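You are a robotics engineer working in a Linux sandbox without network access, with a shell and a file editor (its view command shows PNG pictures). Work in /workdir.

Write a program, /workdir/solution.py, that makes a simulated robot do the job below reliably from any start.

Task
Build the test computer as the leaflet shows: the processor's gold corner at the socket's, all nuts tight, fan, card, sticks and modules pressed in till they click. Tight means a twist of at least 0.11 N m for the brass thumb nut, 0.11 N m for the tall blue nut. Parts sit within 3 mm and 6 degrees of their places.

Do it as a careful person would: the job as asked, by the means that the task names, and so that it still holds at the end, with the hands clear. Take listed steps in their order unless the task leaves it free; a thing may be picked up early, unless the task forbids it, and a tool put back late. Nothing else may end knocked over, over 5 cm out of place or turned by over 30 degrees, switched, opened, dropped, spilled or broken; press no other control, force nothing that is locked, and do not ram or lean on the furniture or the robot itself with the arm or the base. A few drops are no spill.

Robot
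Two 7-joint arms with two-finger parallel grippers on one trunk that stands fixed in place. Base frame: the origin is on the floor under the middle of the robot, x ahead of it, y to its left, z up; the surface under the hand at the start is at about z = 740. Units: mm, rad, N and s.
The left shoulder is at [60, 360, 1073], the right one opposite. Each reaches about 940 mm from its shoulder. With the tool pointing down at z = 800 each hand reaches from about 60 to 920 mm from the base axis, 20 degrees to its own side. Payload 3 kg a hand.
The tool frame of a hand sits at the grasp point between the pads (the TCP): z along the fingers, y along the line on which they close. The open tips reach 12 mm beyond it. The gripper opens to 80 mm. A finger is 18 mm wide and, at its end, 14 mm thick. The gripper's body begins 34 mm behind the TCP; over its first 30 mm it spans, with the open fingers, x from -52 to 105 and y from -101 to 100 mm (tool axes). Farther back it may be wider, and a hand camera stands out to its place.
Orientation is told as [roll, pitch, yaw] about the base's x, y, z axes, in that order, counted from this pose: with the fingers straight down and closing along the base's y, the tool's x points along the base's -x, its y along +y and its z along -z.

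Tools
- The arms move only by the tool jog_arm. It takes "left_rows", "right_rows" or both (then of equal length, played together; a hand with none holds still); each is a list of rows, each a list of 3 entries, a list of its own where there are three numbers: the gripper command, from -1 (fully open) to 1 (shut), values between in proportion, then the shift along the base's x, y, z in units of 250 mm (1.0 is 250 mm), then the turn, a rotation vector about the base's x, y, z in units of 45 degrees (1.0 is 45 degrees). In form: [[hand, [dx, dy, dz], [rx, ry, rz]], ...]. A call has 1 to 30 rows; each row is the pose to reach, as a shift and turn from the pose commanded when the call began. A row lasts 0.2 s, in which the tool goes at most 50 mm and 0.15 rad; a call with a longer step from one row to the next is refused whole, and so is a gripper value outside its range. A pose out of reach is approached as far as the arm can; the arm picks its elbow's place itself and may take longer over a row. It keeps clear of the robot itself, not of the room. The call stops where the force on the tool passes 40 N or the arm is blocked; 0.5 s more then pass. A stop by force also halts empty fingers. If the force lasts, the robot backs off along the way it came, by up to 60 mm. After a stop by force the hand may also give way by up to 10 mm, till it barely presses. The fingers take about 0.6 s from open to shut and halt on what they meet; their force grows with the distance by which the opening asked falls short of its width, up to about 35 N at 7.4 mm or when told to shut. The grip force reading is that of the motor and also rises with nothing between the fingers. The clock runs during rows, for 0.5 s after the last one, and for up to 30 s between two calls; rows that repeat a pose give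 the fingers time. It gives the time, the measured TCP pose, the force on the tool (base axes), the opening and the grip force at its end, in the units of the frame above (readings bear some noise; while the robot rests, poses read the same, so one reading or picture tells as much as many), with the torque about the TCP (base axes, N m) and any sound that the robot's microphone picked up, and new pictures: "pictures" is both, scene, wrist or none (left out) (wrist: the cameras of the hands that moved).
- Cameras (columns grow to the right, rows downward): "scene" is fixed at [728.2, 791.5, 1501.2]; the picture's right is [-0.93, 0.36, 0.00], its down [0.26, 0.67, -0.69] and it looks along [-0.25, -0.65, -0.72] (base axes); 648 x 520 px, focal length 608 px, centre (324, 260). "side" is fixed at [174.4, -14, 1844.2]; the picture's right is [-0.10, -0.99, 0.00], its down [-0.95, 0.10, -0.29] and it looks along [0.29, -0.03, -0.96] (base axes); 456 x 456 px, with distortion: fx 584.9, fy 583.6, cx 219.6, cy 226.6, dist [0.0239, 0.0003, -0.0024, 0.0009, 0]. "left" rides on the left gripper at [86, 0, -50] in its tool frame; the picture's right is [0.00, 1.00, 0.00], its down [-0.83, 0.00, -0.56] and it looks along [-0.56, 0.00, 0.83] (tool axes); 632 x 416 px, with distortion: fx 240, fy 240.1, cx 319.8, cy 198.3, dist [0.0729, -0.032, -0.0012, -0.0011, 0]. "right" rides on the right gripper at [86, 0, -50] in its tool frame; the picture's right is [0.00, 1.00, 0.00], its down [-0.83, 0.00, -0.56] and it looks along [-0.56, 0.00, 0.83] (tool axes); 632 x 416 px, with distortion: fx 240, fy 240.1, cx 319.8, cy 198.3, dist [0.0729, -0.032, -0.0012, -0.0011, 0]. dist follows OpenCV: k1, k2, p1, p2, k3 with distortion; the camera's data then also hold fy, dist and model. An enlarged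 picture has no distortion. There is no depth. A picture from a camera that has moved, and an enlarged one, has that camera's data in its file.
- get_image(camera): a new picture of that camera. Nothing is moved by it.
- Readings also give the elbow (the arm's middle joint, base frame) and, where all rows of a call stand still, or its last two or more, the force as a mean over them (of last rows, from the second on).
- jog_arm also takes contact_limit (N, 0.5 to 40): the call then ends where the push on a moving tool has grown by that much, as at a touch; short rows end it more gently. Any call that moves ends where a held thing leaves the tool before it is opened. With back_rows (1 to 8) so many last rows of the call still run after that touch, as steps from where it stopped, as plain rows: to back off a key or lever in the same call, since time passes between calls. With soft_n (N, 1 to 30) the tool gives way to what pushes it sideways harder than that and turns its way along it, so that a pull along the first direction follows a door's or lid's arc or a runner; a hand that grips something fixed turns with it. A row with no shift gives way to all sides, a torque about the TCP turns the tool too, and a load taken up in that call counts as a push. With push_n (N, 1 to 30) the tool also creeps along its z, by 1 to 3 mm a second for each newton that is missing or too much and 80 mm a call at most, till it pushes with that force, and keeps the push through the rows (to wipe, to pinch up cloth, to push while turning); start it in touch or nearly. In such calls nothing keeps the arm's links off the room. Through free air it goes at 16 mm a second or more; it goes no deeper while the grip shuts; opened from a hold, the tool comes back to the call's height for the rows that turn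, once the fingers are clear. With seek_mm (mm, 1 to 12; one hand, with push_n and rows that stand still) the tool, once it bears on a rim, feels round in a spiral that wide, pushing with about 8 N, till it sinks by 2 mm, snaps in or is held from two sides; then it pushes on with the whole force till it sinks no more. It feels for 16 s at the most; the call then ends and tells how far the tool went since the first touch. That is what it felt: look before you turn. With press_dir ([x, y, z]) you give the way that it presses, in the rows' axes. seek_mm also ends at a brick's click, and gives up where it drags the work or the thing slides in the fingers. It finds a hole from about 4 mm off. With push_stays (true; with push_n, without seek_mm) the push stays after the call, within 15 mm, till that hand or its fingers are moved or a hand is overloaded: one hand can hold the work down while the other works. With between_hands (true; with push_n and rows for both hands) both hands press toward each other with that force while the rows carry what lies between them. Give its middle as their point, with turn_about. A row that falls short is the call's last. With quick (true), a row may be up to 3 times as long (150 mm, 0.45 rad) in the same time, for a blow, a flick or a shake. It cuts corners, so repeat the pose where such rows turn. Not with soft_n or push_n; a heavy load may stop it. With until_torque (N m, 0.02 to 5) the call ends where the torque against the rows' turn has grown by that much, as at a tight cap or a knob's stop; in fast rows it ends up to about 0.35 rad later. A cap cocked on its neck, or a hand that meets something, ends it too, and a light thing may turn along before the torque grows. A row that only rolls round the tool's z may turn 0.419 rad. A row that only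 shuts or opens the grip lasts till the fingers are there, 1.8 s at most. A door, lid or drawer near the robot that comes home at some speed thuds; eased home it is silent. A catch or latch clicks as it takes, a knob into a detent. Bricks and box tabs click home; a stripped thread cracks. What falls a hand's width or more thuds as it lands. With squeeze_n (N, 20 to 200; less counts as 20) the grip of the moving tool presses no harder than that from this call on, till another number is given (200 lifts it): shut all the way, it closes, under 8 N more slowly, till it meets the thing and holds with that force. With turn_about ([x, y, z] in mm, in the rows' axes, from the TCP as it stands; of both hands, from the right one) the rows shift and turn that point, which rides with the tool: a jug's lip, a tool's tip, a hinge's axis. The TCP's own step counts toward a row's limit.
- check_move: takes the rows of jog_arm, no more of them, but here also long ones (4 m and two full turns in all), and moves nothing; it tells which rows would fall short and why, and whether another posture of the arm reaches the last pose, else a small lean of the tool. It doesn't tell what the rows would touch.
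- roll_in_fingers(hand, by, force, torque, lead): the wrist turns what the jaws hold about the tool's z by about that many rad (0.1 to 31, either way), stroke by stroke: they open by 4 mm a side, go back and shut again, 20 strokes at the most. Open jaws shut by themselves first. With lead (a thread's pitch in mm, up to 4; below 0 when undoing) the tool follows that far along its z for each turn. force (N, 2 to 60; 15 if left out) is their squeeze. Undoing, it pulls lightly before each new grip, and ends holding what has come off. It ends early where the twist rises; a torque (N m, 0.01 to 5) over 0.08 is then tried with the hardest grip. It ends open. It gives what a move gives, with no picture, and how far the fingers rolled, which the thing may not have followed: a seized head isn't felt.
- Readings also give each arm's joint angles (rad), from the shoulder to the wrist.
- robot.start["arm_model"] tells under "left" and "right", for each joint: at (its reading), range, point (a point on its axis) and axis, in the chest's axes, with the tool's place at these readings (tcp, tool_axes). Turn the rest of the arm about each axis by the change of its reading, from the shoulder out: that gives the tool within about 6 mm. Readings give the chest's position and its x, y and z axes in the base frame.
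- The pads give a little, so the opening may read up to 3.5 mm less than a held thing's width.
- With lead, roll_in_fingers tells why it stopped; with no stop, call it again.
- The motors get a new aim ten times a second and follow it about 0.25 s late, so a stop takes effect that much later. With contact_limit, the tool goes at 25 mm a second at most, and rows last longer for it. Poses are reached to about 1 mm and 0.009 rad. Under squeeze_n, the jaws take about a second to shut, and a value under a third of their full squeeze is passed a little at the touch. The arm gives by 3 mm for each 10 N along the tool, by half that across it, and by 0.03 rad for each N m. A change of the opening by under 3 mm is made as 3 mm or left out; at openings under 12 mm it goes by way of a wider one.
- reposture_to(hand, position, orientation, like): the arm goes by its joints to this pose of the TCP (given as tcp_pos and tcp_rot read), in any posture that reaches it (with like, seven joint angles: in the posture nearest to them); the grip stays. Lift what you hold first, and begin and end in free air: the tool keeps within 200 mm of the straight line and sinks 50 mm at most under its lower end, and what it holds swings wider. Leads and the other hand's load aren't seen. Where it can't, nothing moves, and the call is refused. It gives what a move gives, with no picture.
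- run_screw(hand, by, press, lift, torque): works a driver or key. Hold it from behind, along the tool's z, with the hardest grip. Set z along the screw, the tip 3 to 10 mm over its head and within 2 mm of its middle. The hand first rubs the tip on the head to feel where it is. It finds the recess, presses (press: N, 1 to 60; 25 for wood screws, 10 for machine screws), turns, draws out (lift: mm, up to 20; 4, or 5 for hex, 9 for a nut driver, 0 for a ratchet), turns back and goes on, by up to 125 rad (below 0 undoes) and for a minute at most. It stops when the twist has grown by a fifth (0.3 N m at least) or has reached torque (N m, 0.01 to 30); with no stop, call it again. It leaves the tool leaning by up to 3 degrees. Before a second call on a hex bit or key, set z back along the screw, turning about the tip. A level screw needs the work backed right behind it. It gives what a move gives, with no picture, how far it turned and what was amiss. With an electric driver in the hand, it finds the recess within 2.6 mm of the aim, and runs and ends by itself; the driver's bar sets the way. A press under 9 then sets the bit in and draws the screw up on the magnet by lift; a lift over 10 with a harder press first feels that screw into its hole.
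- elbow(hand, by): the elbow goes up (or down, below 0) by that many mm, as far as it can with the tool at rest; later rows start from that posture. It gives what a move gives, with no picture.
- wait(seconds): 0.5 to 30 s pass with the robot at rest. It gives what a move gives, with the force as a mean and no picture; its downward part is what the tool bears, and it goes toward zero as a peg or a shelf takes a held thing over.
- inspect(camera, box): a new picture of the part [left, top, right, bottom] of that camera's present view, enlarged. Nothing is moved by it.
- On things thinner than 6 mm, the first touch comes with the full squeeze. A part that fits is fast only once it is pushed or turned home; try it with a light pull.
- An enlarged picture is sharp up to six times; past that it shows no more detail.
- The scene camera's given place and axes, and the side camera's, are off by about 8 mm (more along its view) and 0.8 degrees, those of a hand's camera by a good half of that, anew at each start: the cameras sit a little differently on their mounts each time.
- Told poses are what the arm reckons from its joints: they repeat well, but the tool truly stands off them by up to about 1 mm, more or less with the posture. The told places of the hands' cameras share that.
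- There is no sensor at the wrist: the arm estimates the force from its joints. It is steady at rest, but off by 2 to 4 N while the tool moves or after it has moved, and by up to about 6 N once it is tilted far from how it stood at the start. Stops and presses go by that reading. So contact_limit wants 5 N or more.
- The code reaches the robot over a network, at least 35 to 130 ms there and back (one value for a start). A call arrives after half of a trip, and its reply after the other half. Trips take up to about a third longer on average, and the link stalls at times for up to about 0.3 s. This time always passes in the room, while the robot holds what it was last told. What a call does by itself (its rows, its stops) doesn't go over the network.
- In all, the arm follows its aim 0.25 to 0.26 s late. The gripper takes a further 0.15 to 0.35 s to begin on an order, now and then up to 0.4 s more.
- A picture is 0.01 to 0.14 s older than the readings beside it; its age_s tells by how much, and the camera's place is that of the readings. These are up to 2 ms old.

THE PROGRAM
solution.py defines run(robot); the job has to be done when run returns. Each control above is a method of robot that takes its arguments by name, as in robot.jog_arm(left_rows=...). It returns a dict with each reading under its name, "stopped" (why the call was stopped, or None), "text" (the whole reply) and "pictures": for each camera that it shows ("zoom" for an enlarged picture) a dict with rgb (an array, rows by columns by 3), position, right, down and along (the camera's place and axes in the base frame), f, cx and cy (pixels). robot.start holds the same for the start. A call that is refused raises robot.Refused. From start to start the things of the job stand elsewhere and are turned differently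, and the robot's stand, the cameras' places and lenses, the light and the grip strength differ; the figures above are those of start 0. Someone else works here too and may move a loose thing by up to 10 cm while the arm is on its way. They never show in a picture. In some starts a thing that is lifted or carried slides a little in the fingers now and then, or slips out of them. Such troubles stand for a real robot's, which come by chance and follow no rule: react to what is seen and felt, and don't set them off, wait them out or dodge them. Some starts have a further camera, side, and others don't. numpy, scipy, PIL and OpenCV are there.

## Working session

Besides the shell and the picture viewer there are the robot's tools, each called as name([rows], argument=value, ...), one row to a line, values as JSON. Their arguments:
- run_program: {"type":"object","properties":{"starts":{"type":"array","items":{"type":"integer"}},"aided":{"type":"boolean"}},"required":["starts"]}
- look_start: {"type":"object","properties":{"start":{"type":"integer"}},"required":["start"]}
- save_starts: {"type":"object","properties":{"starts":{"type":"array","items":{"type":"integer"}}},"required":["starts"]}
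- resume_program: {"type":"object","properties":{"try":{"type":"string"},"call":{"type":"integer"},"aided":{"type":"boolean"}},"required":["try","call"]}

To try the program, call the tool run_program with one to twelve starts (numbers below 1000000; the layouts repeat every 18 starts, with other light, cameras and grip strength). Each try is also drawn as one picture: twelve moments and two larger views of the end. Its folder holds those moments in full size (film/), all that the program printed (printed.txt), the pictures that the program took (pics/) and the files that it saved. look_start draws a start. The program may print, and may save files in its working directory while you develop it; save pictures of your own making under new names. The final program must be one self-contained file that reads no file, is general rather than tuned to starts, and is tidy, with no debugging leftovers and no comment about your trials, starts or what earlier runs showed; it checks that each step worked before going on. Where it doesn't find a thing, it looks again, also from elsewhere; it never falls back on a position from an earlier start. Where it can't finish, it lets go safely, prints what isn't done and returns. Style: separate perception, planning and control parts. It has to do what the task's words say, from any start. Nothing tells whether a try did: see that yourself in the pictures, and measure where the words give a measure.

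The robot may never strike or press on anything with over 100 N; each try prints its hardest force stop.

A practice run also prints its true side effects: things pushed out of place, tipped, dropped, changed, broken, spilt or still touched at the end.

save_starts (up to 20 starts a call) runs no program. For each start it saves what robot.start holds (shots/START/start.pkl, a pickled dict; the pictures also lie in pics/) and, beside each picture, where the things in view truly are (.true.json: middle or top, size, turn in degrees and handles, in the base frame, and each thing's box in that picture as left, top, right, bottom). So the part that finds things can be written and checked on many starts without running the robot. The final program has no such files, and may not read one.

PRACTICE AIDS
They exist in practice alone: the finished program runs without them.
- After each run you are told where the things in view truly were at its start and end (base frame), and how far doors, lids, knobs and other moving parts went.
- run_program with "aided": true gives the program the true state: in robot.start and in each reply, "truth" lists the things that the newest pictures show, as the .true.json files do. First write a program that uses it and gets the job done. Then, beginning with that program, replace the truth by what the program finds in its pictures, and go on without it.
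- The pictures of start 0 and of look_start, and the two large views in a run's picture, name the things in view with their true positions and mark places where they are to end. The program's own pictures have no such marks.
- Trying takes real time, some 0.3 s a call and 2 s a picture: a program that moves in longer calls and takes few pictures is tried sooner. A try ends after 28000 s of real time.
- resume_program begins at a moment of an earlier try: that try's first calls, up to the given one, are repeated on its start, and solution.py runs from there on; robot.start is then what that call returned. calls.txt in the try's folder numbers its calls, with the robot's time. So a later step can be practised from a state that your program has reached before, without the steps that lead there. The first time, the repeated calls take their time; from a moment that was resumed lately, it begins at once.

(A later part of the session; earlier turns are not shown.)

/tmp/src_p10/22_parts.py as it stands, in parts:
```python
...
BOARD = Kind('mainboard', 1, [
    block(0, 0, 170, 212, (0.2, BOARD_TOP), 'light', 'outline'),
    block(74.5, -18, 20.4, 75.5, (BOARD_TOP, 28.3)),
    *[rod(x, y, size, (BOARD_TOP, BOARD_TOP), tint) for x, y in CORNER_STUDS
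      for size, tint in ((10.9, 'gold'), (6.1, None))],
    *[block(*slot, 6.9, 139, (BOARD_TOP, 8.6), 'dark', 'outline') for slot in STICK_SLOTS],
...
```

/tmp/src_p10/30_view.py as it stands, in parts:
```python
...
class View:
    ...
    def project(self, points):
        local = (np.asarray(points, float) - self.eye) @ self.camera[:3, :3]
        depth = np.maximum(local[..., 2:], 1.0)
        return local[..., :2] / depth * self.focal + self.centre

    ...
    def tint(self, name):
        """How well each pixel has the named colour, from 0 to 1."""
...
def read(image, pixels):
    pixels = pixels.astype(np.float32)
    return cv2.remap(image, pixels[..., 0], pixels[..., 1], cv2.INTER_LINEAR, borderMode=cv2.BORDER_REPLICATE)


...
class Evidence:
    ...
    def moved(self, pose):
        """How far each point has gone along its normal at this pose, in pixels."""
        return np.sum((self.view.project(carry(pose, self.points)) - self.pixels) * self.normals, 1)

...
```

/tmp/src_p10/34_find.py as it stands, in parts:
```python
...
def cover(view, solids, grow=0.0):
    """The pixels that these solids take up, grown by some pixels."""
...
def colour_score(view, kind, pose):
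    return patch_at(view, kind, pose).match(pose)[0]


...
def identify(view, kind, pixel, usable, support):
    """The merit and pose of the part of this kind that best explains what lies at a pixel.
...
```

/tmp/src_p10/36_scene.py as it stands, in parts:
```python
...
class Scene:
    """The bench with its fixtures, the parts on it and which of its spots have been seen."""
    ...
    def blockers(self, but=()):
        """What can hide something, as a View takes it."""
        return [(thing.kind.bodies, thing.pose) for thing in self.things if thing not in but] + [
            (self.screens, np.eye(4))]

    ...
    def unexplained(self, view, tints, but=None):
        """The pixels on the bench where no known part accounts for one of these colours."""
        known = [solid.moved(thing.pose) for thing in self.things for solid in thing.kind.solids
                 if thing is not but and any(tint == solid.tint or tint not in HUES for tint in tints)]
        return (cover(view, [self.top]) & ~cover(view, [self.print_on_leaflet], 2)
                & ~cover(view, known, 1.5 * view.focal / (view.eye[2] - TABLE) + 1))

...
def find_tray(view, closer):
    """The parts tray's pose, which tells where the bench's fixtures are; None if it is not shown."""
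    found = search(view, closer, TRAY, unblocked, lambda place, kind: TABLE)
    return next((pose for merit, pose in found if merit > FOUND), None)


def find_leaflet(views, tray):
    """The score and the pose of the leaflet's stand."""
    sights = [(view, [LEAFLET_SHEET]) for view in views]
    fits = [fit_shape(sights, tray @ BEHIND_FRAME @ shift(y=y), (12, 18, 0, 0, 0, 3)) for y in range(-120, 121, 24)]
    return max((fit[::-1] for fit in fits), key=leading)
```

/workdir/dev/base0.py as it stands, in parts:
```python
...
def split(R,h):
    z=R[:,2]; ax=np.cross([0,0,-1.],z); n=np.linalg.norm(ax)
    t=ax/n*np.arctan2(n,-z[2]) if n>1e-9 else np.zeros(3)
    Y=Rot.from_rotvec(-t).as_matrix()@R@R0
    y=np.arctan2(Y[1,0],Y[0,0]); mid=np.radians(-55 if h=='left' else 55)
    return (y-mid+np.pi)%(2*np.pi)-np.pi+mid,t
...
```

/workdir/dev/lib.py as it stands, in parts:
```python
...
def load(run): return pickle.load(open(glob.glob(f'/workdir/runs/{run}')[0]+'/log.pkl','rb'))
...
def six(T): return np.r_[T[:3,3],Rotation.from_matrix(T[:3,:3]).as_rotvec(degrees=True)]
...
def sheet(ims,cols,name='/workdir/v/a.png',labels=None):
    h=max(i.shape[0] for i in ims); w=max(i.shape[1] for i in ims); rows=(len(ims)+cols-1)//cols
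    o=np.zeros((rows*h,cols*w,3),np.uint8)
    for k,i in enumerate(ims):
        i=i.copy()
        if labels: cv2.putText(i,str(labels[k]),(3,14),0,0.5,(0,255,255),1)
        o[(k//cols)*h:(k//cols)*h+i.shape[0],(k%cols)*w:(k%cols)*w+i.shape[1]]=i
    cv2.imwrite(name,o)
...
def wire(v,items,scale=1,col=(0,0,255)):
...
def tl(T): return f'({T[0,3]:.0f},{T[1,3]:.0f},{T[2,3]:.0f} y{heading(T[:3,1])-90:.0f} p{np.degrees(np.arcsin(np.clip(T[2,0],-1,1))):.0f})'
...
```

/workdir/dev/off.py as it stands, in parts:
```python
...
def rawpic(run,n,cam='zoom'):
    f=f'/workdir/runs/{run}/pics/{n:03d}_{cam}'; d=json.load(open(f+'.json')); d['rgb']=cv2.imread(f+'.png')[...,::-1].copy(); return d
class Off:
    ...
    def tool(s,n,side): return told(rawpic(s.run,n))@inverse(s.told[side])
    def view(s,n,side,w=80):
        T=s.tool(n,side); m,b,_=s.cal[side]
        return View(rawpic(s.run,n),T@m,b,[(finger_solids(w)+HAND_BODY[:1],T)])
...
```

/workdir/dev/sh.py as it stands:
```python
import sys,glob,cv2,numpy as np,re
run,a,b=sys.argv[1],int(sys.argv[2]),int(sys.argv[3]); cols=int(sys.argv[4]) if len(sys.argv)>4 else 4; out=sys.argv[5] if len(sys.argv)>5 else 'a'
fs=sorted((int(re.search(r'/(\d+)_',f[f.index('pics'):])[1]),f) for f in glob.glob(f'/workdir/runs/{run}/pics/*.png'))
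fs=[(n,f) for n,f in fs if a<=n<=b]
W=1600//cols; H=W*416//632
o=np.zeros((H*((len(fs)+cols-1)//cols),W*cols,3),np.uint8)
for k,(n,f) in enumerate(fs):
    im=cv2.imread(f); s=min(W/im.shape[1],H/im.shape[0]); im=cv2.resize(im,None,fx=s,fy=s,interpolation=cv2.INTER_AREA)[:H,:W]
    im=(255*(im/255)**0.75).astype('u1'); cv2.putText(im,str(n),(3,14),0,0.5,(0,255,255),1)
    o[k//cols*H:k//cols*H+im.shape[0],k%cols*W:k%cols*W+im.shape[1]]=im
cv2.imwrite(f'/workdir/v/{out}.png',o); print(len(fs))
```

View /workdir/v/a.png

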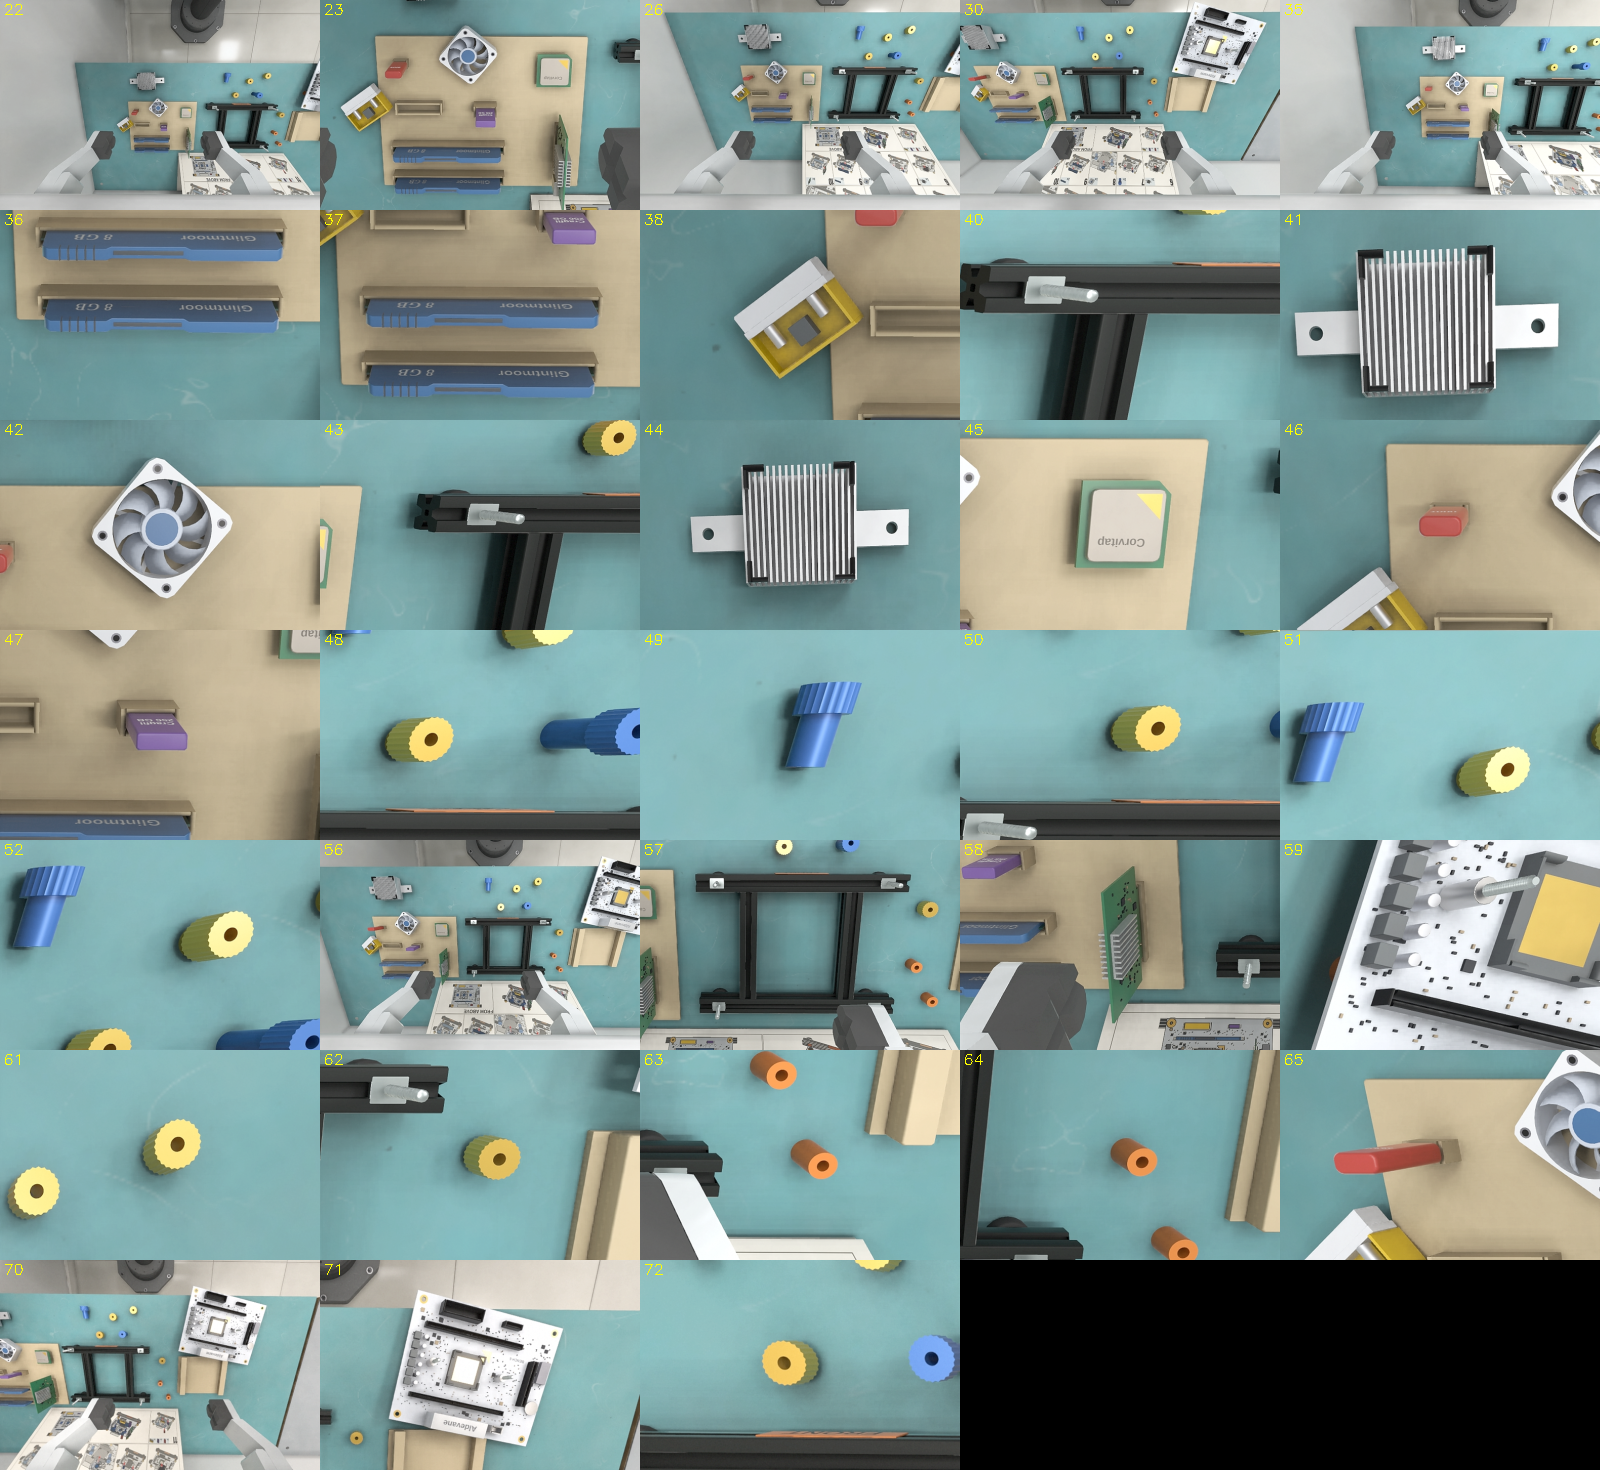

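```bash
cd /workdir; python3 - <<'E'
import json,glob
import collections
rows=[]
for d in sorted(glob.glob('shots/*'),key=lambda s:int(s.split('/')[1])):
    s=int(d.split('/')[1]); got=None
    for f in glob.glob(f'{d}/pics/*.true.json'):
        for t in json.load(open(f))['things']:
            if 'mainboard' in t['name']: got=t
    if got: rows.append((s%18,s,got['centre'],got['yaw'],got['tilt']))
for r in sorted(rows): print(r)
E
cat src/34_find.py; cat dev/t33.py; cat dev/lib.py | head -60
```

```text
(0, 0, [594.0, 414.0, 769.0], 40.0, 6)
(0, 288, [594.0, 414.0, 769.0], 40.0, 6)
(1, 1, [542.0, 294.0, 772.0], 114.0, 7)
(1, 253, [542.0, 294.0, 772.0], 114.0, 7)
(2, 2, [699.0, 326.0, 770.0], -81.0, 10)
(2, 272, [699.0, 326.0, 770.0], -81.0, 10)
(3, 3, [484.0, 242.0, 771.0], -10.0, 1)
(4, 4, [658.0, 381.0, 772.0], 160.0, 0)
(5, 5, [582.0, 303.0, 768.0], -161.0, 6)
(6, 6, [454.0, 246.0, 765.0], 89.0, 6)
(6, 276, [454.0, 246.0, 765.0], 89.0, 6)
(7, 7, [517.0, 313.0, 768.0], -110.0, 6)
(8, 8, [738.0, 298.0, 772.0], 93.0, 0)
(9, 9, [581.0, 295.0, 772.0], -154.0, 0)
(10, 10, [740.0, 210.0, 772.0], -2.0, 0)
(11, 11, [537.0, 365.0, 772.0], 129.0, 1)
(12, 12, [619.0, 321.0, 772.0], 77.0, 11)
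(13, 13, [541.0, 238.0, 769.0], -176.0, 7)
(14, 14, [745.0, 339.0, 770.0], 86.0, 8)
(15, 15, [536.0, 302.0, 768.0], -101.0, 6)
(15, 267, [536.0, 302.0, 768.0], -101.0, 6)
(15, 285, [536.0, 302.0, 768.0], -101.0, 6)
(16, 16, [541.0, 478.0, 765.0], -44.0, 4)
(17, 17, [617.0, 428.0, 768.0], 145.0, 7)
# ---------------------------------------------------------------------------
# Perception: finding parts by their colours and shapes
# ---------------------------------------------------------------------------

# Merits: enough for a closer look, to confirm a known part, and to count a thin or a stout part as found.
WORTH_A_LOOK, STILL_THERE, THIN_FOUND, FOUND = 0.25, 0.36, 0.42, 0.52
BUILD_FOUND = 0.55


def level_frame(kind, pose):
    """Level axes at a part's middle."""
    return shift(*carry(pose, kind.middle))


def refit(views, solids, pose, frame, doubt, **options):
    """fit_shape with the doubt given along and about the axes of another frame."""
    local = moved(solids, inverse(frame) @ pose)
    fitted, score = fit_shape([(view, local) for view in views], frame, doubt, **options)
    return fitted @ inverse(frame) @ pose, score


def paint(image, pixels, value):
    hull = cv2.convexHull(np.round(np.clip(pixels, -4000, 4000) * 16).astype(np.int32))
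    cv2.fillConvexPoly(image, hull, value, shift=4)


def cover(view, solids, grow=0.0):
    """The pixels that these solids take up, grown by some pixels."""
    mask = np.zeros(view.rgb.shape[:2], np.uint8)
    for solid in solids:
        points = np.linspace(solid.starts, solid.ends, 2 if solid.radius < 60 else 12).reshape(-1, 3)
        points = points[(points - view.eye) @ view.camera[:3, 2] > 5]
        if len(points) > 2:
            paint(mask, view.project(points), 1)
    size = 2 * int(round(grow)) + 1
    return cv2.dilate(mask, cv2.getStructuringElement(cv2.MORPH_ELLIPSE, (size, size))) > 0


class Patch:
    """The part of a view about a place, scaled down, for matching a kind's colours in many poses."""

    def __init__(self, view, kind, place, reach, usable):
        self.view, self.kind = view, kind
        native = view.focal / max((place - view.eye) @ view.camera[:3, 2], 20.0)
        self.zoom = min(2.0, np.clip(kind.radius * 0.9, 18, 50) / (kind.radius * native))
        slant = length(place - view.eye) * native / view.focal
        self.inner = int(native * self.zoom * kind.radius * slant) + 6
        self.margin = int(np.ceil(native * self.zoom * reach))
        self.middle = view.project(place)
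        steps = np.arange(-self.inner - self.margin, self.inner + self.margin + 1) / self.zoom
        grid = np.stack(np.meshgrid(steps, steps), -1) + self.middle
        self.usable = read(usable.astype(np.float32), grid) * view.inside(grid)
        self.tints = {tint: read(cv2.GaussianBlur(view.tint(tint), (0, 0), 0.4 / self.zoom), grid) * self.usable
                      for tint in {solid.tint for solid in kind.solids} - {None}}

    def labels(self, pose):
        """A picture of which solid shows where, counted from 1."""
        image = np.zeros((2 * self.inner + 1,) * 2, np.uint8)
        eye = carry(inverse(pose), self.view.eye)
        corners = [carry(pose, solid.corners) for solid in self.kind.solids]
        order = np.argsort([np.inf if solid.flat else points[:, 2].max()
                            for points, solid in zip(corners, self.kind.solids)], kind='stable')
        for index in order:
            solid = self.kind.solids[index]
            if not solid.flat or (solid.normals[-2] @ eye > solid.levels[-2] and not any(
                    body.hides(eye, solid.middle[None], -0.1)[0] for body in self.kind.bodies[:3])):
                paint(image, (self.view.project(corners[index]) - self.middle) * self.zoom + self.inner, int(index) + 1)
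        return image

    def agreement(self, pose):
        """The share of the part's pixels that have the colour which they should have."""
        shown = np.array([None, *[solid.tint for solid in self.kind.solids]])[self.labels(pose)]
        inner = [cv2.erode((shown == tint).astype(np.uint8), np.ones((3, 3))) > 0 for tint in self.tints]
        return sum(image[own].sum() for own, image in zip(inner, self.tints.values())) / max(1, np.sum(inner))

    def match(self, pose):
        """The best agreement of the colours near this pose, up to 1, and the pose shifted to there."""
        labels = self.labels(pose)
        shown = np.array([None, *[solid.tint or 'any' for solid in self.kind.solids]])
        total, weights = 0.0, 1e-6
        for tint, image in self.tints.items():
            own = (shown == tint)[labels]
            ring = (cv2.dilate(own.astype(np.uint8), np.ones((7, 7))) > 0) & ~own & ~(shown == 'any')[labels]
            if own.sum() > 3 and ring.any():
                weight = np.sqrt(own.sum()) * (1.0 if tint in HUES else 0.6)
                pattern = (own / own.sum() - ring / ring.sum()).astype(np.float32)
                total = total + weight * cv2.matchTemplate(image, pattern, cv2.TM_CCORR)
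                weights += weight
        _, best, _, spot = cv2.minMaxLoc(np.atleast_2d(total / weights))
        middle = carry(pose, self.kind.middle)
        pixel = self.view.project(middle) + (np.array(spot) - self.margin) / self.zoom
        return best, shift(*self.view.on_level(pixel, middle[2]) - middle) @ pose


def patch_at(view, kind, pose):
    return Patch(view, kind, carry(pose, kind.middle), 0, np.ones(view.rgb.shape[:2]))


def colour_score(view, kind, pose):
    return patch_at(view, kind, pose).match(pose)[0]


def blobs(view, kind, tints, usable):
    """The middles of those patches of these colours that are large enough for a kind, the largest first."""
    found = []
    for tint in tints:
        mask = (view.tint(tint) > 0.5) & usable
        _, _, stats, middles = cv2.connectedComponentsWithStats(mask.astype(np.uint8))
        size = max(solid.radius for solid in kind.solids if solid.tint == tint)
        for area, middle in zip(stats[1:, cv2.CC_STAT_AREA], middles[1:]):
            scale = view.focal / ((view.on_level(middle, TABLE + 10) - view.eye) @ view.camera[:3, 2])
            if area > max(12, min(0.3 * size ** 2, 6 * size) * scale ** 2):
                found.append((area, middle, np.sqrt(area) / scale))
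    return [entry[1:] for entry in sorted(found, key=lambda entry: -entry[0])[:kind.count + 5]]


def guesses(view, kind, pixel, spread, usable, support):
    """The scores and poses that best match a patch of colour; support gives the height to rest on."""
    ground = view.on_level(pixel, TABLE + 10)
    for _ in range(2):
        level = support(ground, kind)
        ground = view.on_level(pixel, level + min(kind.middle[2], 15))
    patch = Patch(view, kind, ground, 0.5 * max(kind.radius, spread) + 4, usable)
    trials = []
    for index, rest in enumerate(kind.rests):
        period = 360 // len(kind.turns) if abs(rest[2, 2]) > 0.9 else 360
        step = 6 if kind.radius > 45 else 12
        for yaw in [0] if period < 90 else np.arange(-period / 2, period / 2, step):
            place = view.on_level(pixel, level + carry(rest, kind.middle)[2])
            score, pose = patch.match(shift(*place[:2], level) @ turn(z=yaw) @ rest)
            trials.append((score, index, yaw, period, pose))
    best = []
    for trial in sorted(trials, key=lambda trial: -trial[0]):
        rivals = [other for other in best if other[1] == trial[1]]
        if len(rivals) < 3 and all(abs(wrap(trial[2] - other[2], trial[3])) > 30 for other in rivals):
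            best.append(trial)
    return [(trial[0], trial[4]) for trial in best[:5] if trial[0] > best[0][0] - 0.15]


def loose_doubt(kind, pose, shifts, turns, tilts=0.0):
    """How unsure a pose is in level axes; a round part that stands has no yaw to find."""
    standing = kind.round and abs(pose[2, 2]) > 0.9
    return shifts, shifts, 0.7 * tilts, tilts, tilts, 0 if standing else turns


def judge(views, kind, pose, doubt):
    """A part's merit by edges and colours, up to 1, and its pose fitted from a guess."""
    pose, score = refit(views, kind.solids, pose, level_frame(kind, pose), doubt, most=350)
    return (score + np.mean([colour_score(view, kind, pose) for view in views])) / 2, pose


def identify(view, kind, pixel, usable, support):
    """The merit and pose of the part of this kind that best explains what lies at a pixel.

    In doubt a part is taken to stand, and a keyed one to stand the way round that it is fitted.
    """
    def likelihood(fit):
        merit, pose = fit
        if kind in KEYED:
            merit += patch_at(view, kind, pose).agreement(pose) + 0.05 * (np.trace(pose[:3, :3]) > 2.9)
        return merit + 0.03 * (pose[2, 2] > 0.9)

    found, tilts = [], 7 * (kind is BOARD)
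    for _, pose in guesses(view, kind, pixel, 0, usable, support):
        fit = judge([view], kind, pose, loose_doubt(kind, pose, 2 + kind.radius / 18, 5, tilts))
        found.append(judge([view], kind, fit[1], loose_doubt(kind, pose, 3, 1.5, 3)) if tilts else fit)
    if kind in KEYED:
        flipped = max(found, key=likelihood)[1] @ turn(z=180)
        found.append(judge([view], kind, flipped, loose_doubt(kind, flipped, 2, 2)))
    if kind in UNMARKED:
        found += [(merit, pose @ turn(z=180)) for merit, pose in found]
    return max(found, key=likelihood)


def tab_sided(views, kind, pose):
    """A module's pose, turned end over end if the views show its connector tab at the other end."""
    body, tab = map(copy.copy, kind.solids)
    body.show, tab.show = 'none', 'outline'
    turned = pose @ somersault(body.middle)
    own, other = (refit(views, [body, tab], guess, guess, (0.7, 0.7, 0.7, 0, 0, 0), rounds=1)[1]
                  for guess in (pose, turned))
    return turned if other > max(own, THIN_FOUND) else pose


def crossing(views, points):
    """Where the rays from each view through its point come nearest to one another, and by how much they miss."""
    rays = [unit(point - view.eye) for view, point in zip(views, points)]
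    planes = [1.001 * np.eye(3) - np.outer(ray, ray) for ray in rays]
    spot = np.linalg.solve(sum(planes), sum(plane @ point for plane, point in zip(planes, points)))
    return spot, max(length(plane @ (spot - point)) for plane, point in zip(planes, points))


def colour_centre(views, kind, spot, usable):
    """Where close views of a spot from several sides agree on showing a kind's colour."""
    points = []
    for view in views:
        pixels = np.argwhere((view.tint(kind.tints[0]) > 0.5) & usable(view))[:, ::-1]
        points.append(view.on_level(np.median(pixels, 0), spot[2]) if len(pixels) > 30 else spot)
    return crossing(views, points)[0]


def identify_askew(views, kind, spot, usable):
    """The merit and pose of a part that lies anyhow about a spot, from close views from several sides."""
    patches = [Patch(view, kind, spot, 14 + 0.3 * kind.radius, usable(view)) for view in views]
    random = np.random.default_rng(1)

    def trial(orientation):
        pose = placed(orientation, spot) @ shift(*-kind.middle)
        scores, poses = zip(*(patch.match(pose) for patch in patches))
        middle, miss = crossing(views, [carry(shifted, kind.middle) for shifted in poses])
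        return np.mean(scores) - miss / (10 + kind.radius), shift(*middle - spot) @ pose

    def refined(fit):
        for spread in (14, 9, 6, 3):
            fit = max([fit] + [trial(turn(*random.normal(0, spread, 3)) @ fit[1]) for _ in range(14)], key=leading)
        return judge(views, kind, judge(views, kind, fit[1], (3, 3, 3, 5, 5, 5))[1], (1, 1, 1, 2, 2, 2))

    trials = [trial(turn(*vector)) for vector in Rotation.random(800, random).as_rotvec(degrees=True)]
    fits = sorted(map(refined, sorted(trials, key=leading)[-10:]), key=leading)
    if 0.7 * WORTH_A_LOOK < fits[-1][0] < FOUND:
        fits += [refined(trial(judge(views, kind, pose, (8, 8, 8, 20, 20, 20))[1])) for _, pose in fits[-6:]]
    return max(fits, key=leading)


def imprint(view, kind, pose):
    """The crisp edges that a view shows on a part, as a shape in the part's axes; it is empty if they are few."""
    image = cv2.GaussianBlur(np.sqrt(view.rgb + 15), (0, 0), 1.5)
    slopes = np.stack([cv2.Sobel(image, cv2.CV_32F, *way) / 8 for way in ((1, 0), (0, 1))], -1)
    slopes = np.take_along_axis(slopes, np.linalg.norm(slopes, axis=3).argmax(2)[..., None, None], 2)[:, :, 0]
    edges = cv2.Canny(*np.int16(1000 * slopes).transpose(2, 0, 1), 70, 130, L2gradient=True) > 0
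    rows, columns = np.nonzero(edges & cover(view, moved(kind.bodies, pose), 8))
    pixels, along = np.c_[columns, rows], unit(slopes[rows, columns, ::-1] * (1, -1))
    camera = inverse(pose) @ view.camera
    eye = camera[:3, 3]
    rays = [carry(camera, np.c_[(spots - view.centre) / view.focal, np.ones(len(rows))] * 500) - eye
            for spots in (pixels - 1.5 * along, pixels + 1.5 * along)]
    shares = np.ones(len(rows))
    for margin in (0.0, 0.7):
        entries = np.min([body.entries(eye, eye + rays[0], margin) for body in kind.bodies], 0)
        shares = np.where(shares < 1, shares, entries)
    starts, ends = (eye + ray * shares[:, None] for ray in rays)
    own = (shares < 1) & ~view.hidden(carry(pose, starts), 1.2)
    sectors = np.round(np.arctan2(*along.T) / np.pi * 4) % 4
    chosen = [np.flatnonzero(own & (sectors == sector)) for sector in range(4)]
    chosen = np.concatenate([indices[::1 + len(indices) // 110] for indices in chosen])
    return [Seam(starts[chosen], ends[chosen])] if len(chosen) > 40 else []


def surroundings(kind, pose, margin):
    """Points that frame a part with a margin."""
    return (carry(pose, kind.corners)[:, None] + margin * STAR).reshape(-1, 3)


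def search(view, closer, kind, usable, support, ground=True):
    """Yields the merit and pose of each patch that could be a part of this kind.

    closer gives an enlarged view about some points and usable the pixels of a view that may count;
    ground marks the pixels where a patch may lie.
    """
    for pixel, spread in blobs(view, kind, kind.tints, usable(view) & ground):
        score, pose = guesses(view, kind, pixel, spread, usable(view), support)[0]
        if score > WORTH_A_LOOK and view.inside(view.project(carry(pose, kind.skin)), 2).mean() > 0.97:
            close = closer(surroundings(kind, pose, 10 + 0.2 * kind.radius))
            yield identify(close, kind, close.project(carry(pose, kind.middle)), usable(close), support)
exec(open('/workdir/dev/off.py').read())
o=Off('050_start272'); tray,lf,base=pickle.load(open('/tmp/s272.pkl','rb')); sc=mkscene(tray,lf,base,5)
V=[o.view(n,'left') for n in (612,615,619)]
spot,miss=crossing(V,[v.eye+200*v.camera[:3,2] for v in V]); print(spot,miss)
th=Thing(BLUE_NUT,shift(*spot-BLUE_NUT.middle)); sc.things.append(th); V=[v.behind(sc.blockers([th])) for v in V]
t=time.time(); print(resolve(V,sc,th),th.askew,six(th.pose),th.middle,judge(V,BLUE_NUT,th.pose,(.3,)*6)[0],time.time()-t)
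def usable(view): return sc.unexplained(view, ['blue'], th) & ~cover(view, moved(*view.blockers[0]), 2)
m,p=identify_askew(V,BLUE_NUT,spot,usable); print(m,six(p)); c=colour_centre(V,BLUE_NUT,spot,usable); print(c)
m2,p2=identify_askew(V,BLUE_NUT,c,usable); print(m2,six(p2))
sheet([cv2.resize(wire(v,[(BLUE_NUT.solids,q)]),None,fx=.6,fy=.6) for q in(th.pose,p,p2) for v in V],3)
pickle.dump((th.pose,p,p2),open('/tmp/n272.pkl','wb'))
P=Planner(sc,{k:Arm(o.start,k) for k in('left','right')})
for q in (p,p2):
    th.pose=q; th.askew=True
    t=time.time()
    for tr in P.transfers(STEPS[5]):
        print(trs(tr),round(time.time()-t))
        if tr.thing: break
import glob,pickle,sys,time
for _f in sorted(glob.glob('/workdir/src/*.py')): exec(compile(open(_f).read(),_f,'exec'))
np.set_printoptions(precision=2,suppress=True,linewidth=200)
def load(run): return pickle.load(open(glob.glob(f'/workdir/runs/{run}')[0]+'/log.pkl','rb'))
def told(p):
    M=np.array([p['right'],p['down'],p['along']]).T; u,s,v=np.linalg.svd(M); T=np.eye(4); T[:3,:3]=u@v; T[:3,3]=p['position']; return T
def tcp(p):
    T=np.eye(4); T[:3,:3]=p['R']; T[:3,3]=p['tcp']; return T
NOM=np.eye(4); NOM[:3,:3]=np.array([[0,1,0],[-np.cos(np.radians(34)),0,-np.sin(np.radians(34))],[-np.sin(np.radians(34)),0,np.cos(np.radians(34))]]).T; NOM[:3,3]=86,0,-50
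def six(T): return np.r_[T[:3,3],Rotation.from_matrix(T[:3,:3]).as_rotvec(degrees=True)]
def overlay(view,items,scale=1,gamma=0.7,crop=None):
    im=(255*(np.clip(view.rgb,0,255)/255)**gamma).astype(np.uint8)[...,::-1].copy()
    im=cv2.resize(im,None,fx=scale,fy=scale,interpolation=cv2.INTER_CUBIC)
    for solids,pose in items:
        P,N,t,o=edge_points(solids,pose,view,900)
        for q,k in zip(view.project(carry(pose,P)),t):
            q=(q+0.5)*scale-0.5
            im[int(round(q[1])),int(round(q[0]))]=(0,0,255) if k else (255,0,255)
            if scale>1.4: cv2.circle(im,(int(q[0]*16),int(q[1]*16)),10,(0,0,255) if k else (255,0,255),-1,cv2.LINE_AA,4)
    if crop: im=im[int(crop[1]*scale):int(crop[3]*scale),int(crop[0]*scale):int(crop[2]*scale)]
    return im
def sheet(ims,cols,name='/workdir/v/a.png',labels=None):
    h=max(i.shape[0] for i in ims); w=max(i.shape[1] for i in ims); rows=(len(ims)+cols-1)//cols
    o=np.zeros((rows*h,cols*w,3),np.uint8)
    for k,i in enumerate(ims):
        i=i.copy()
        if labels: cv2.putText(i,str(labels[k]),(3,14),0,0.5,(0,255,255),1)
        o[(k//cols)*h:(k//cols)*h+i.shape[0],(k%cols)*w:(k%cols)*w+i.shape[1]]=i
    cv2.imwrite(name,o)
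def ray(view,uv):
    f=(np.array(uv,float)-view.centre)/view.focal
    return view.camera[:3,:3]@np.r_[f,1]
def onplane(view,uv,axis,val,pose=np.eye(4)):
    B=inverse(pose); e=carry(B,view.eye); r=B[:3,:3]@ray(view,uv)
    return e+r*(val-e[axis])/r[axis]
def measure(make,par,sets,free,its=5,reach=(1.5,1.0,0.7,0.5,0.5,0.5,0.5,0.5),prior=1.0,verbose=True):
    """make(par,extra)->solids; sets: list of dict(views=[(view,extra)],pose,doubt). Joint fit of dimensions and poses."""
    par=dict(par); p0=dict(par); nf=len(free)
    for it in range(its):
        H=np.eye(nf)*prior; b=np.array([p0[k]-par[k] for k in free],float)*prior; keep=[]; errs=[]; cache={}
        for S in sets:
            basis=np.diag(np.array(S['doubt'],float))[np.array(S['doubt'])>0]
            Js,Ks,es,ws=[],[],[],[]
            for v,x in S['views']:
                if x not in cache: cache[x]=(make(par,x),[make({**par,k:par[k]+0.01},x) for k in free])
                sol,alts=cache[x]
                ev=Evidence(sol,S['pose'],v,reach[it]*3,700)
                if len(ev.points)<5: continue
                e,s=ev.nearest(S['pose'],max(reach[it]*ev.scale*0.6,0.8))
                K=np.zeros((len(e),nf))
                for o in set(ev.owner):
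                    m=ev.owner==o; P=ev.points[m]; a=sol[o].starts; d=sol[o].ends-a
                    t=np.clip(np.einsum('pek,ek->pe',P[:,None]-a,d)/np.maximum((d*d).sum(1),1e-9),0,1)
                    i=np.linalg.norm(a+t[...,None]*d-P[:,None],axis=2).argmin(1); t=t[np.arange(len(P)),i]
                    for k,alt in enumerate(alts):
                        Q=alt[o].starts[i]+(alt[o].ends-alt[o].starts)[i]*t[:,None]
                        K[m,k]=np.sum((v.project(carry(S['pose'],Q))-ev.pixels[m])*ev.normals[m],1)/0.01
                Js.append(ev.rates(S['pose'],basis) if len(basis) else np.zeros((len(e),0))); Ks.append(K); es.append(e)
                ws.append(s/(1+(e/max(reach[it]*ev.scale*0.5,0.8))**2)**2)
                errs.append(e[s>0.4])
```

```bash
cd /workdir; cat dev/t32.py | head -20; cat src/50_hand.py; ls runs/053_start285/pics | grep png | cut -d_ -f1 | tr '\n' ' '
```

```text
exec(open('/workdir/dev/off.py').read())
o=Off('050_start272'); print({k:v[2] for k,v in o.cal.items()})
tray=find_tray(o.view(22,'right'),lambda p:o.view(23,'right')); print(six(tray))
s_,lf=find_leaflet([o.view(27,'right'),o.view(30,'right')],tray); print(s_)
base=shift(623.3,-19.5,TABLE)@turn(z=-0.4); pickle.dump((tray,lf,base),open('/tmp/s272.pkl','wb'))
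sc=mkscene(tray,lf,base,5)
for n in (586,591,599,605,606,612,615,619,651,668): print(n,[tl(o.tool(n,s)) for s in('left','right')],rawpic(o.run,n)['f'])
# ---------------------------------------------------------------------------
# Control: one hand and its camera
# ---------------------------------------------------------------------------

# How far the arm gives under a downward push, in mm for each N, and the share of that by which it skids outward.
GIVE, SKID = 0.5, 0.18


class Link:
    """The connection to the robot, with its newest readings and a count of the clicks it has heard."""

    def __init__(self, robot):
        self.robot = robot
        self.readings = dict(robot.start)
        self.clicks = 0

    def call(self, control, **arguments):
        try:
            reply = getattr(self.robot, control)(**arguments)
        except self.robot.Refused as refusal:
            raise Trouble(f'{control} was refused: {refusal}') from refusal
        self.readings.update(reply)
        sounds = [line for line in reply['text'].split('\n') if 'heard' in line]
        self.clicks += any('snap' in sound or 'click' in sound for sound in sounds)
        return reply


class Hand:
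    """Moves one hand, works its fingers and takes its pictures."""

    def __init__(self, link, side):
        self.link, self.side = link, side
        self.arm = Arm(link.robot.start, side)
        self.opening = OPEN
        self.aim = self.pose
        self.swaying = False
        self.mount = CAMERA_MOUNT
        self.balance = np.ones(3)
        self.lens = link.robot.start['pictures'].get(side) or link.call('get_image', camera=side)['pictures'][side]

    def reading(self, name):
        return np.array(self.link.readings[f'{self.side}_{name}'], float)

    @property
    def pose(self):
        pose = shift(*self.reading('tcp_pos'))
        pose[:3, :3] = Rotation.from_euler('xyz', self.reading('tcp_rot')).as_matrix()
        return pose @ DOWNWARD

    @property
    def position(self):
        return self.reading('tcp_pos')

    @property
    def width(self):
        return float(self.reading('grip_width'))

    @property
    def joints(self):
        return self.reading('joint angles')

    def jog(self, poses, openings=None, trim=0.0, **options):
        """Pass through these poses in one call, and keep track of what the arm now aims at.

        trim is the share of the miss at the end that later moves make up for.
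        """
        openings = openings or [self.opening] * len(poses)
        self.opening, self.swaying = openings[-1], True
        rows = [[float(1 - opening / 40), ((pose[:3, 3] - self.aim[:3, 3]) / 250).tolist(),
                 (turn_between(self.aim, pose) / 45).tolist()] for pose, opening in zip(poses, openings)]
        reply = self.link.call('jog_arm', **{f'{self.side}_rows': rows}, pictures='none', **options)
        wanted, miss = poses[-1], self.position - poses[-1][:3, 3]
        yielded = reply['stopped'] or {'push_n', 'soft_n'} & set(options)
        if yielded or (trim and length(miss) > 3):
            self.aim = self.pose
        else:
            self.aim = placed(turn(*trim * turn_between(wanted, self.pose)) @ wanted, wanted[:3, 3] + trim * miss)
        return reply

    def go(self, *targets, step=40.0, **options):
        """Move straight from one target to the next; gives the last reply."""
        stops = [self.aim, *targets]
        poses = [pose for start, end in zip(stops, stops[1:]) for pose in self.arm.way(start, end, step)]
        while True:
            reply = self.jog(poses[:28], trim=0.25, **options)
            if reply['stopped'] or len(poses) <= 28:
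                return reply
            poses = self.arm.way(self.aim, poses[28], step) + poses[29:]

    def push_way(self, force):
        """The way to aim a push that is to act straight down."""
        return unit(-UP - SKID * (force > 15) * unit((self.position - self.arm.points[0]) * (1, 1, 0)))

    def seek(self, force, reach=3):
        """Feel round so far for a hole under what the hand holds, and push it in."""
        self.jog([self.aim] * 2, push_n=force, seek_mm=reach, press_dir=self.push_way(force).tolist())

    def press(self, force):
        """Bear down on what the tool touches, and ease off again."""
        start, way = self.aim, self.push_way(force)
        if not self.jog([start] * 8, push_n=force, press_dir=way.tolist())['stopped']:
            depth = start[2, 3] - self.position[2] + GIVE * self.reading('ft_force')[2]
            self.aim = shift(*depth * way) @ start
        self.go(*[shift(z=6) @ start] * 2, step=8)
        self.aim = self.pose

    def give_in(self, unstrained):
        """Follow a sideways pull that has drawn the tool off this position; gives the shift."""
        drawn = shift(*(self.position - unstrained)[:2])
        if length(drawn[:2, 3]) > 1:
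            self.go(drawn @ self.aim)
        return drawn

    def take_posture(self, pose, joints):
        """Go to a pose by the joints, if the robot finds a way; else the arm stays as it is."""
        angles = Rotation.from_matrix((pose @ DOWNWARD)[:3, :3]).as_euler('xyz')
        with contextlib.suppress(Trouble):
            self.link.call('reposture_to', hand=self.side, position=pose[:3, 3].tolist(), orientation=angles.tolist(),
                           like=np.asarray(joints).tolist())
            self.aim, self.swaying = self.pose, True

    def set_fingers(self, opening, **options):
        self.opening = float(np.clip(opening, 0, OPEN))
        return self.jog([self.aim] * 3, **options)

    def settle(self):
        if self.swaying:
            self.link.call('wait', seconds=0.6)
            self.swaying = False

    def snap(self, points=None):
        """A picture enlarged about these points, or else the camera's whole view."""
        self.settle()
        rows, columns = self.lens['rgb'].shape[:2]
        frame = np.array([0, 0, columns, rows])
        if points is not None:
            pixels = View(self.lens, self.pose @ self.mount).project(points)
            low, high = np.clip(pixels.min(0), 0, frame[2:]), np.clip(pixels.max(0), 0, frame[2:])
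            half = frame[2:] / 2 * np.clip(((high - low) / frame[2:]).max(), 1 / 6, 1)
            middle = np.clip((low + high) / 2, half, frame[2:] - half)
            frame = np.r_[middle - half, middle + half]
        reply = self.link.call('inspect', camera=self.side, box=[int(round(value)) for value in frame])
        return reply['pictures']['zoom']

    def view(self, points=None, load=None):
        """A view in the base frame; load is what the hand holds, as solids and their pose in the tool."""
        self.settle()
        blockers = [(finger_solids(self.width) + HAND_BODY[:1], self.pose)]
        if load:
            blockers.append((load[0], self.pose @ load[1]))
        return View(self.snap(points), self.pose @ self.mount, self.balance, blockers)

    def calibrate(self):
        """Find where the camera sits on the hand, from pictures of the fingers."""
        sights = []
        for opening, sides in ((14, (0,)), (OPEN, (-1, 1))):
            self.set_fingers(opening)
            self.settle()
            for side in sides:
                middle = np.array([0, side * (self.width / 2 + 10), -4])
                picture = self.snap(carry(self.pose, middle + [(0, -42, 0), (0, 42, 0)]))
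                sights.append((View(picture, CAMERA_MOUNT), finger_seams(self.width)))
        self.mount, self.balance, score = fit_camera(sights)
        return score


000 000 000 000 004 008 009 014 017 018 022 023 026 030 035 036 037 038 040 041 042 043 044 045 046 047 048 049 050 051 052 056 057 058 059 061 062 063 064 065 070 071 072 076 077 078 082 086 092 097 098 099 106 110 116 121 124 125 129 136 142 147 153 157 158 159 168 173 176 179 184 187 188 192 195 198 203 204 207 208 209 214 217 220 225 228 231 236 237 238 242 246 247 248 251 254 259 262 265 270 273 274 280 281 285 286 289 293 296 300 304 305 308 309 314 315 316 319 322 326 330 333 337 338 341 346 349 352 356 359 363 367 368 369 370 374 377 378 379 383 386 390 393 396 403 406 407 411 412 415 416 419 424 427 430 434 435 438 439 444 445 446 449 452 456 459 462 467 468 471 475 478 481 485 488 492 496 497 498 499 503 506 507 508 511 514 519 522 525 
```

```bash
cd /workdir; python3 dev/sh.py 053_start285 76 242 6 a; cat > dev/t40.py <<'E'
exec(open('/workdir/dev/off.py').read())
o=Off('053_start285'); print({k:(v[2],v[1]) for k,v in o.cal.items()})
tray=find_tray(o.view(22,'right'),lambda p:o.view(23,'right')); print(six(tray))
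s_,lf=find_leaflet([o.view(26,'right'),o.view(30,'right')],tray); print(s_)
pickle.dump((tray,lf),open('/tmp/s285.pkl','wb'))
sc=Scene(tray,lf)
for n in (35,56,70,71,76,77,78,82): print(n,[tl(o.tool(n,s)) for s in('left','right')],rawpic(o.run,n)['f'])
def usable(p): return sc.unexplained(p, BOARD.tints) & ~cover(p, moved(*p.blockers[0]), 2)
ims=[]
for n,side in ((71,'left'),(77,'left')):
    v=o.view(n,side); t=time.time()
    m,p=identify(v,BOARD,v.project(np.array([536,302,760.])),usable(v),sc.support); print(n,m,six(p),time.time()-t, colour_score(v,BOARD,p))
    ims.append(wire(v,[(BOARD.solids,p)]))
    for t in BOARD.tints: ims.append(cv2.cvtColor((255*v.tint(t)).astype('u1'),cv2.COLOR_GRAY2BGR))
print(BOARD.tints)
sheet(ims,2,'/workdir/v/b.png')
E
python3 dev/t40.py; cat src/30_view.py | head -110
```

```text
48
{'left': (0.904435564551264, array([0.99, 1.  , 1.01], dtype=float32)), 'right': (0.9245930432874964, array([1.02, 0.99, 0.99], dtype=float32))}
[ 684.86 -296.    740.      0.      0.     -0.09]
0.8770683002825537
35 ['(633,-356,1004 y0 p22)', '(632,-356,1003 y0 p22)'] 225.6
56 ['(634,-96,1004 y0 p22)', '(632,-96,1003 y-0 p22)'] 225.6
70 ['(612,134,1003 y0 p22)', '(611,135,1002 y0 p22)'] 225.6
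71 ['(612,134,1003 y0 p22)', '(611,135,1002 y0 p22)'] 446.2
76 ['(612,384,1003 y0 p22)', '(610,385,1002 y0 p22)'] 225.6
77 ['(612,384,1003 y0 p22)', '(610,385,1002 y0 p22)'] 454.1
78 ['(612,384,1003 y0 p22)', '(610,385,1002 y0 p22)'] 1455.3
82 ['(756,394,997 y0 p12)', '(754,394,996 y0 p12)'] 225.6
71 0.51559811827361 [536.81 300.48 753.75  -3.86  -3.78 -11.16] 0.4033215045928955 0.24341021710282038
77 0.5649647152733371 [537.01 300.63 754.02  -3.97  -3.86 -11.21] 0.382230281829834 0.31960037935929386
['light']
# ---------------------------------------------------------------------------
# Perception: pictures and the fitting of shapes to their edges
# ---------------------------------------------------------------------------

# Hue, its tolerance and the least saturation of each colour that things have.
HUES = {'teal': (184, 16, 0.22), 'orange': (22, 11, 0.45), 'gold': (59, 26, 0.48),
        'red': (1, 10, 0.4), 'blue': (219, 16, 0.3), 'purple': (270, 24, 0.24),
        'green': (128, 34, 0.18), 'tan': (38, 12, 0.2)}


def ramp(values, start, end):
    return np.clip((values - start) / (end - start), 0, 1)


class View:
    """A picture without distortion, taken from a known place."""

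    def __init__(self, picture, camera, balance=(1.0, 1.0, 1.0), blockers=()):
        self.rgb = picture['rgb'].astype(np.float32) * np.float32(balance)
        self.focal = picture['f']
        self.centre = np.array([picture['cx'], picture['cy']]) - 0.5
        self.camera = camera
        self.eye = camera[:3, 3]
        self.blockers = list(blockers)
        self._tints = {}

    def behind(self, blockers):
        """The same view with more things in its way."""
        other = copy.copy(self)
        other.blockers = self.blockers + list(blockers)
        return other

    def project(self, points):
        local = (np.asarray(points, float) - self.eye) @ self.camera[:3, :3]
        depth = np.maximum(local[..., 2:], 1.0)
        return local[..., :2] / depth * self.focal + self.centre

    def inside(self, pixels, border=0.0):
        size = np.array(self.rgb.shape[1::-1]) - 1
        return np.all((pixels >= border) & (pixels <= size - border), -1)

    def on_level(self, pixels, height):
        """Where the rays of these pixels meet a level plane."""
        flat = (np.asarray(pixels, float) - self.centre) / self.focal
        rays = np.concatenate([flat, np.ones_like(flat[..., :1])], -1) @ self.camera[:3, :3].T
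        return self.eye + rays * (height - self.eye[2]) / np.minimum(rays[..., 2:], -1e-3)

    def hidden(self, points, margin=0.5):
        """Which points lie behind the things that stand in this view's way."""
        covered = np.zeros(len(points), bool)
        for solids, pose in self.blockers:
            back = inverse(pose)
            eye, local = carry(back, self.eye), carry(back, points)
            ways = unit(local - eye)
            for solid in solids:
                toward = solid.middle - eye
                near = (ways @ toward) ** 2 > toward @ toward - (solid.radius + 2 * margin) ** 2
                if near.any() and not solid.flat and solid.distance(eye) > margin:
                    covered[near] |= solid.hides(eye, local[near], margin)
        return covered

    def tint(self, name):
        """How well each pixel has the named colour, from 0 to 1."""
        if name not in self._tints:
            if 'hsv' not in self._tints:
                self._tints['hsv'] = cv2.split(cv2.cvtColor(cv2.GaussianBlur(self.rgb, (0, 0), 0.7),
                                                            cv2.COLOR_RGB2HSV))
            hue, saturation, value = self._tints['hsv']
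            if name in HUES:
                middle, tolerance, least = HUES[name]
                fit = (ramp(np.abs(wrap(hue - middle)), tolerance + 4, tolerance - 4)
                       * ramp(saturation, least - 0.07, least + 0.07) * ramp(value, 14, 30))
            elif name == 'dark':
                fit = ramp(value, 130, 20) * (1 - self.tint('teal') * ramp(value, 30, 55))
            elif name == 'light':
                fit = ramp(value, 40, 190) * ramp(saturation, 0.45, 0.2)
            else:
                fit = ramp(saturation * value / (value + 20), 0.27, 0.13)
            self._tints[name] = fit.astype(np.float32)
        return self._tints[name]


def read(image, pixels):
    pixels = pixels.astype(np.float32)
    return cv2.remap(image, pixels[..., 0], pixels[..., 1], cv2.INTER_LINEAR, borderMode=cv2.BORDER_REPLICATE)


def edge_points(solids, pose, view, most=500):
    """Points on a shape's visible edges: place, outward way in the picture, tint and solid.

    An edge with the shape's own colour on both sides is left out.
    """
    eye = carry(inverse(pose), view.eye)
    shown = [(index, solid, *solid.edges_from(eye)) for index, solid in enumerate(solids) if solid.show != 'none']
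    starts, ends, outline = (np.concatenate([entry[k] for entry in shown]) for k in (2, 3, 4))
    owner = np.concatenate([np.full(len(entry[2]), entry[0]) for entry in shown])
    first, last = view.project(carry(pose, starts)), view.project(carry(pose, ends))
    reach = np.r_[0, np.cumsum(np.minimum(np.linalg.norm(last - first, axis=1), 800))]
    step = max(2.5, reach[-1] / (1.6 * most))
    marks = np.arange(step / 2, reach[-1], step)
    edge = np.searchsorted(reach, marks) - 1
    share = (marks - reach[edge]) / (reach[edge + 1] - reach[edge])
    points = starts[edge] + (ends - starts)[edge] * share[:, None]
    world = carry(pose, points)
    pixels = view.project(world)
    keep = view.inside(pixels, 3) & ~view.hidden(world)
    for solid in solids:
        if not solid.flat:
            keep &= ~solid.hides(eye, points, -0.04)
    edge, points, pixels = edge[keep], points[keep], pixels[keep]
```

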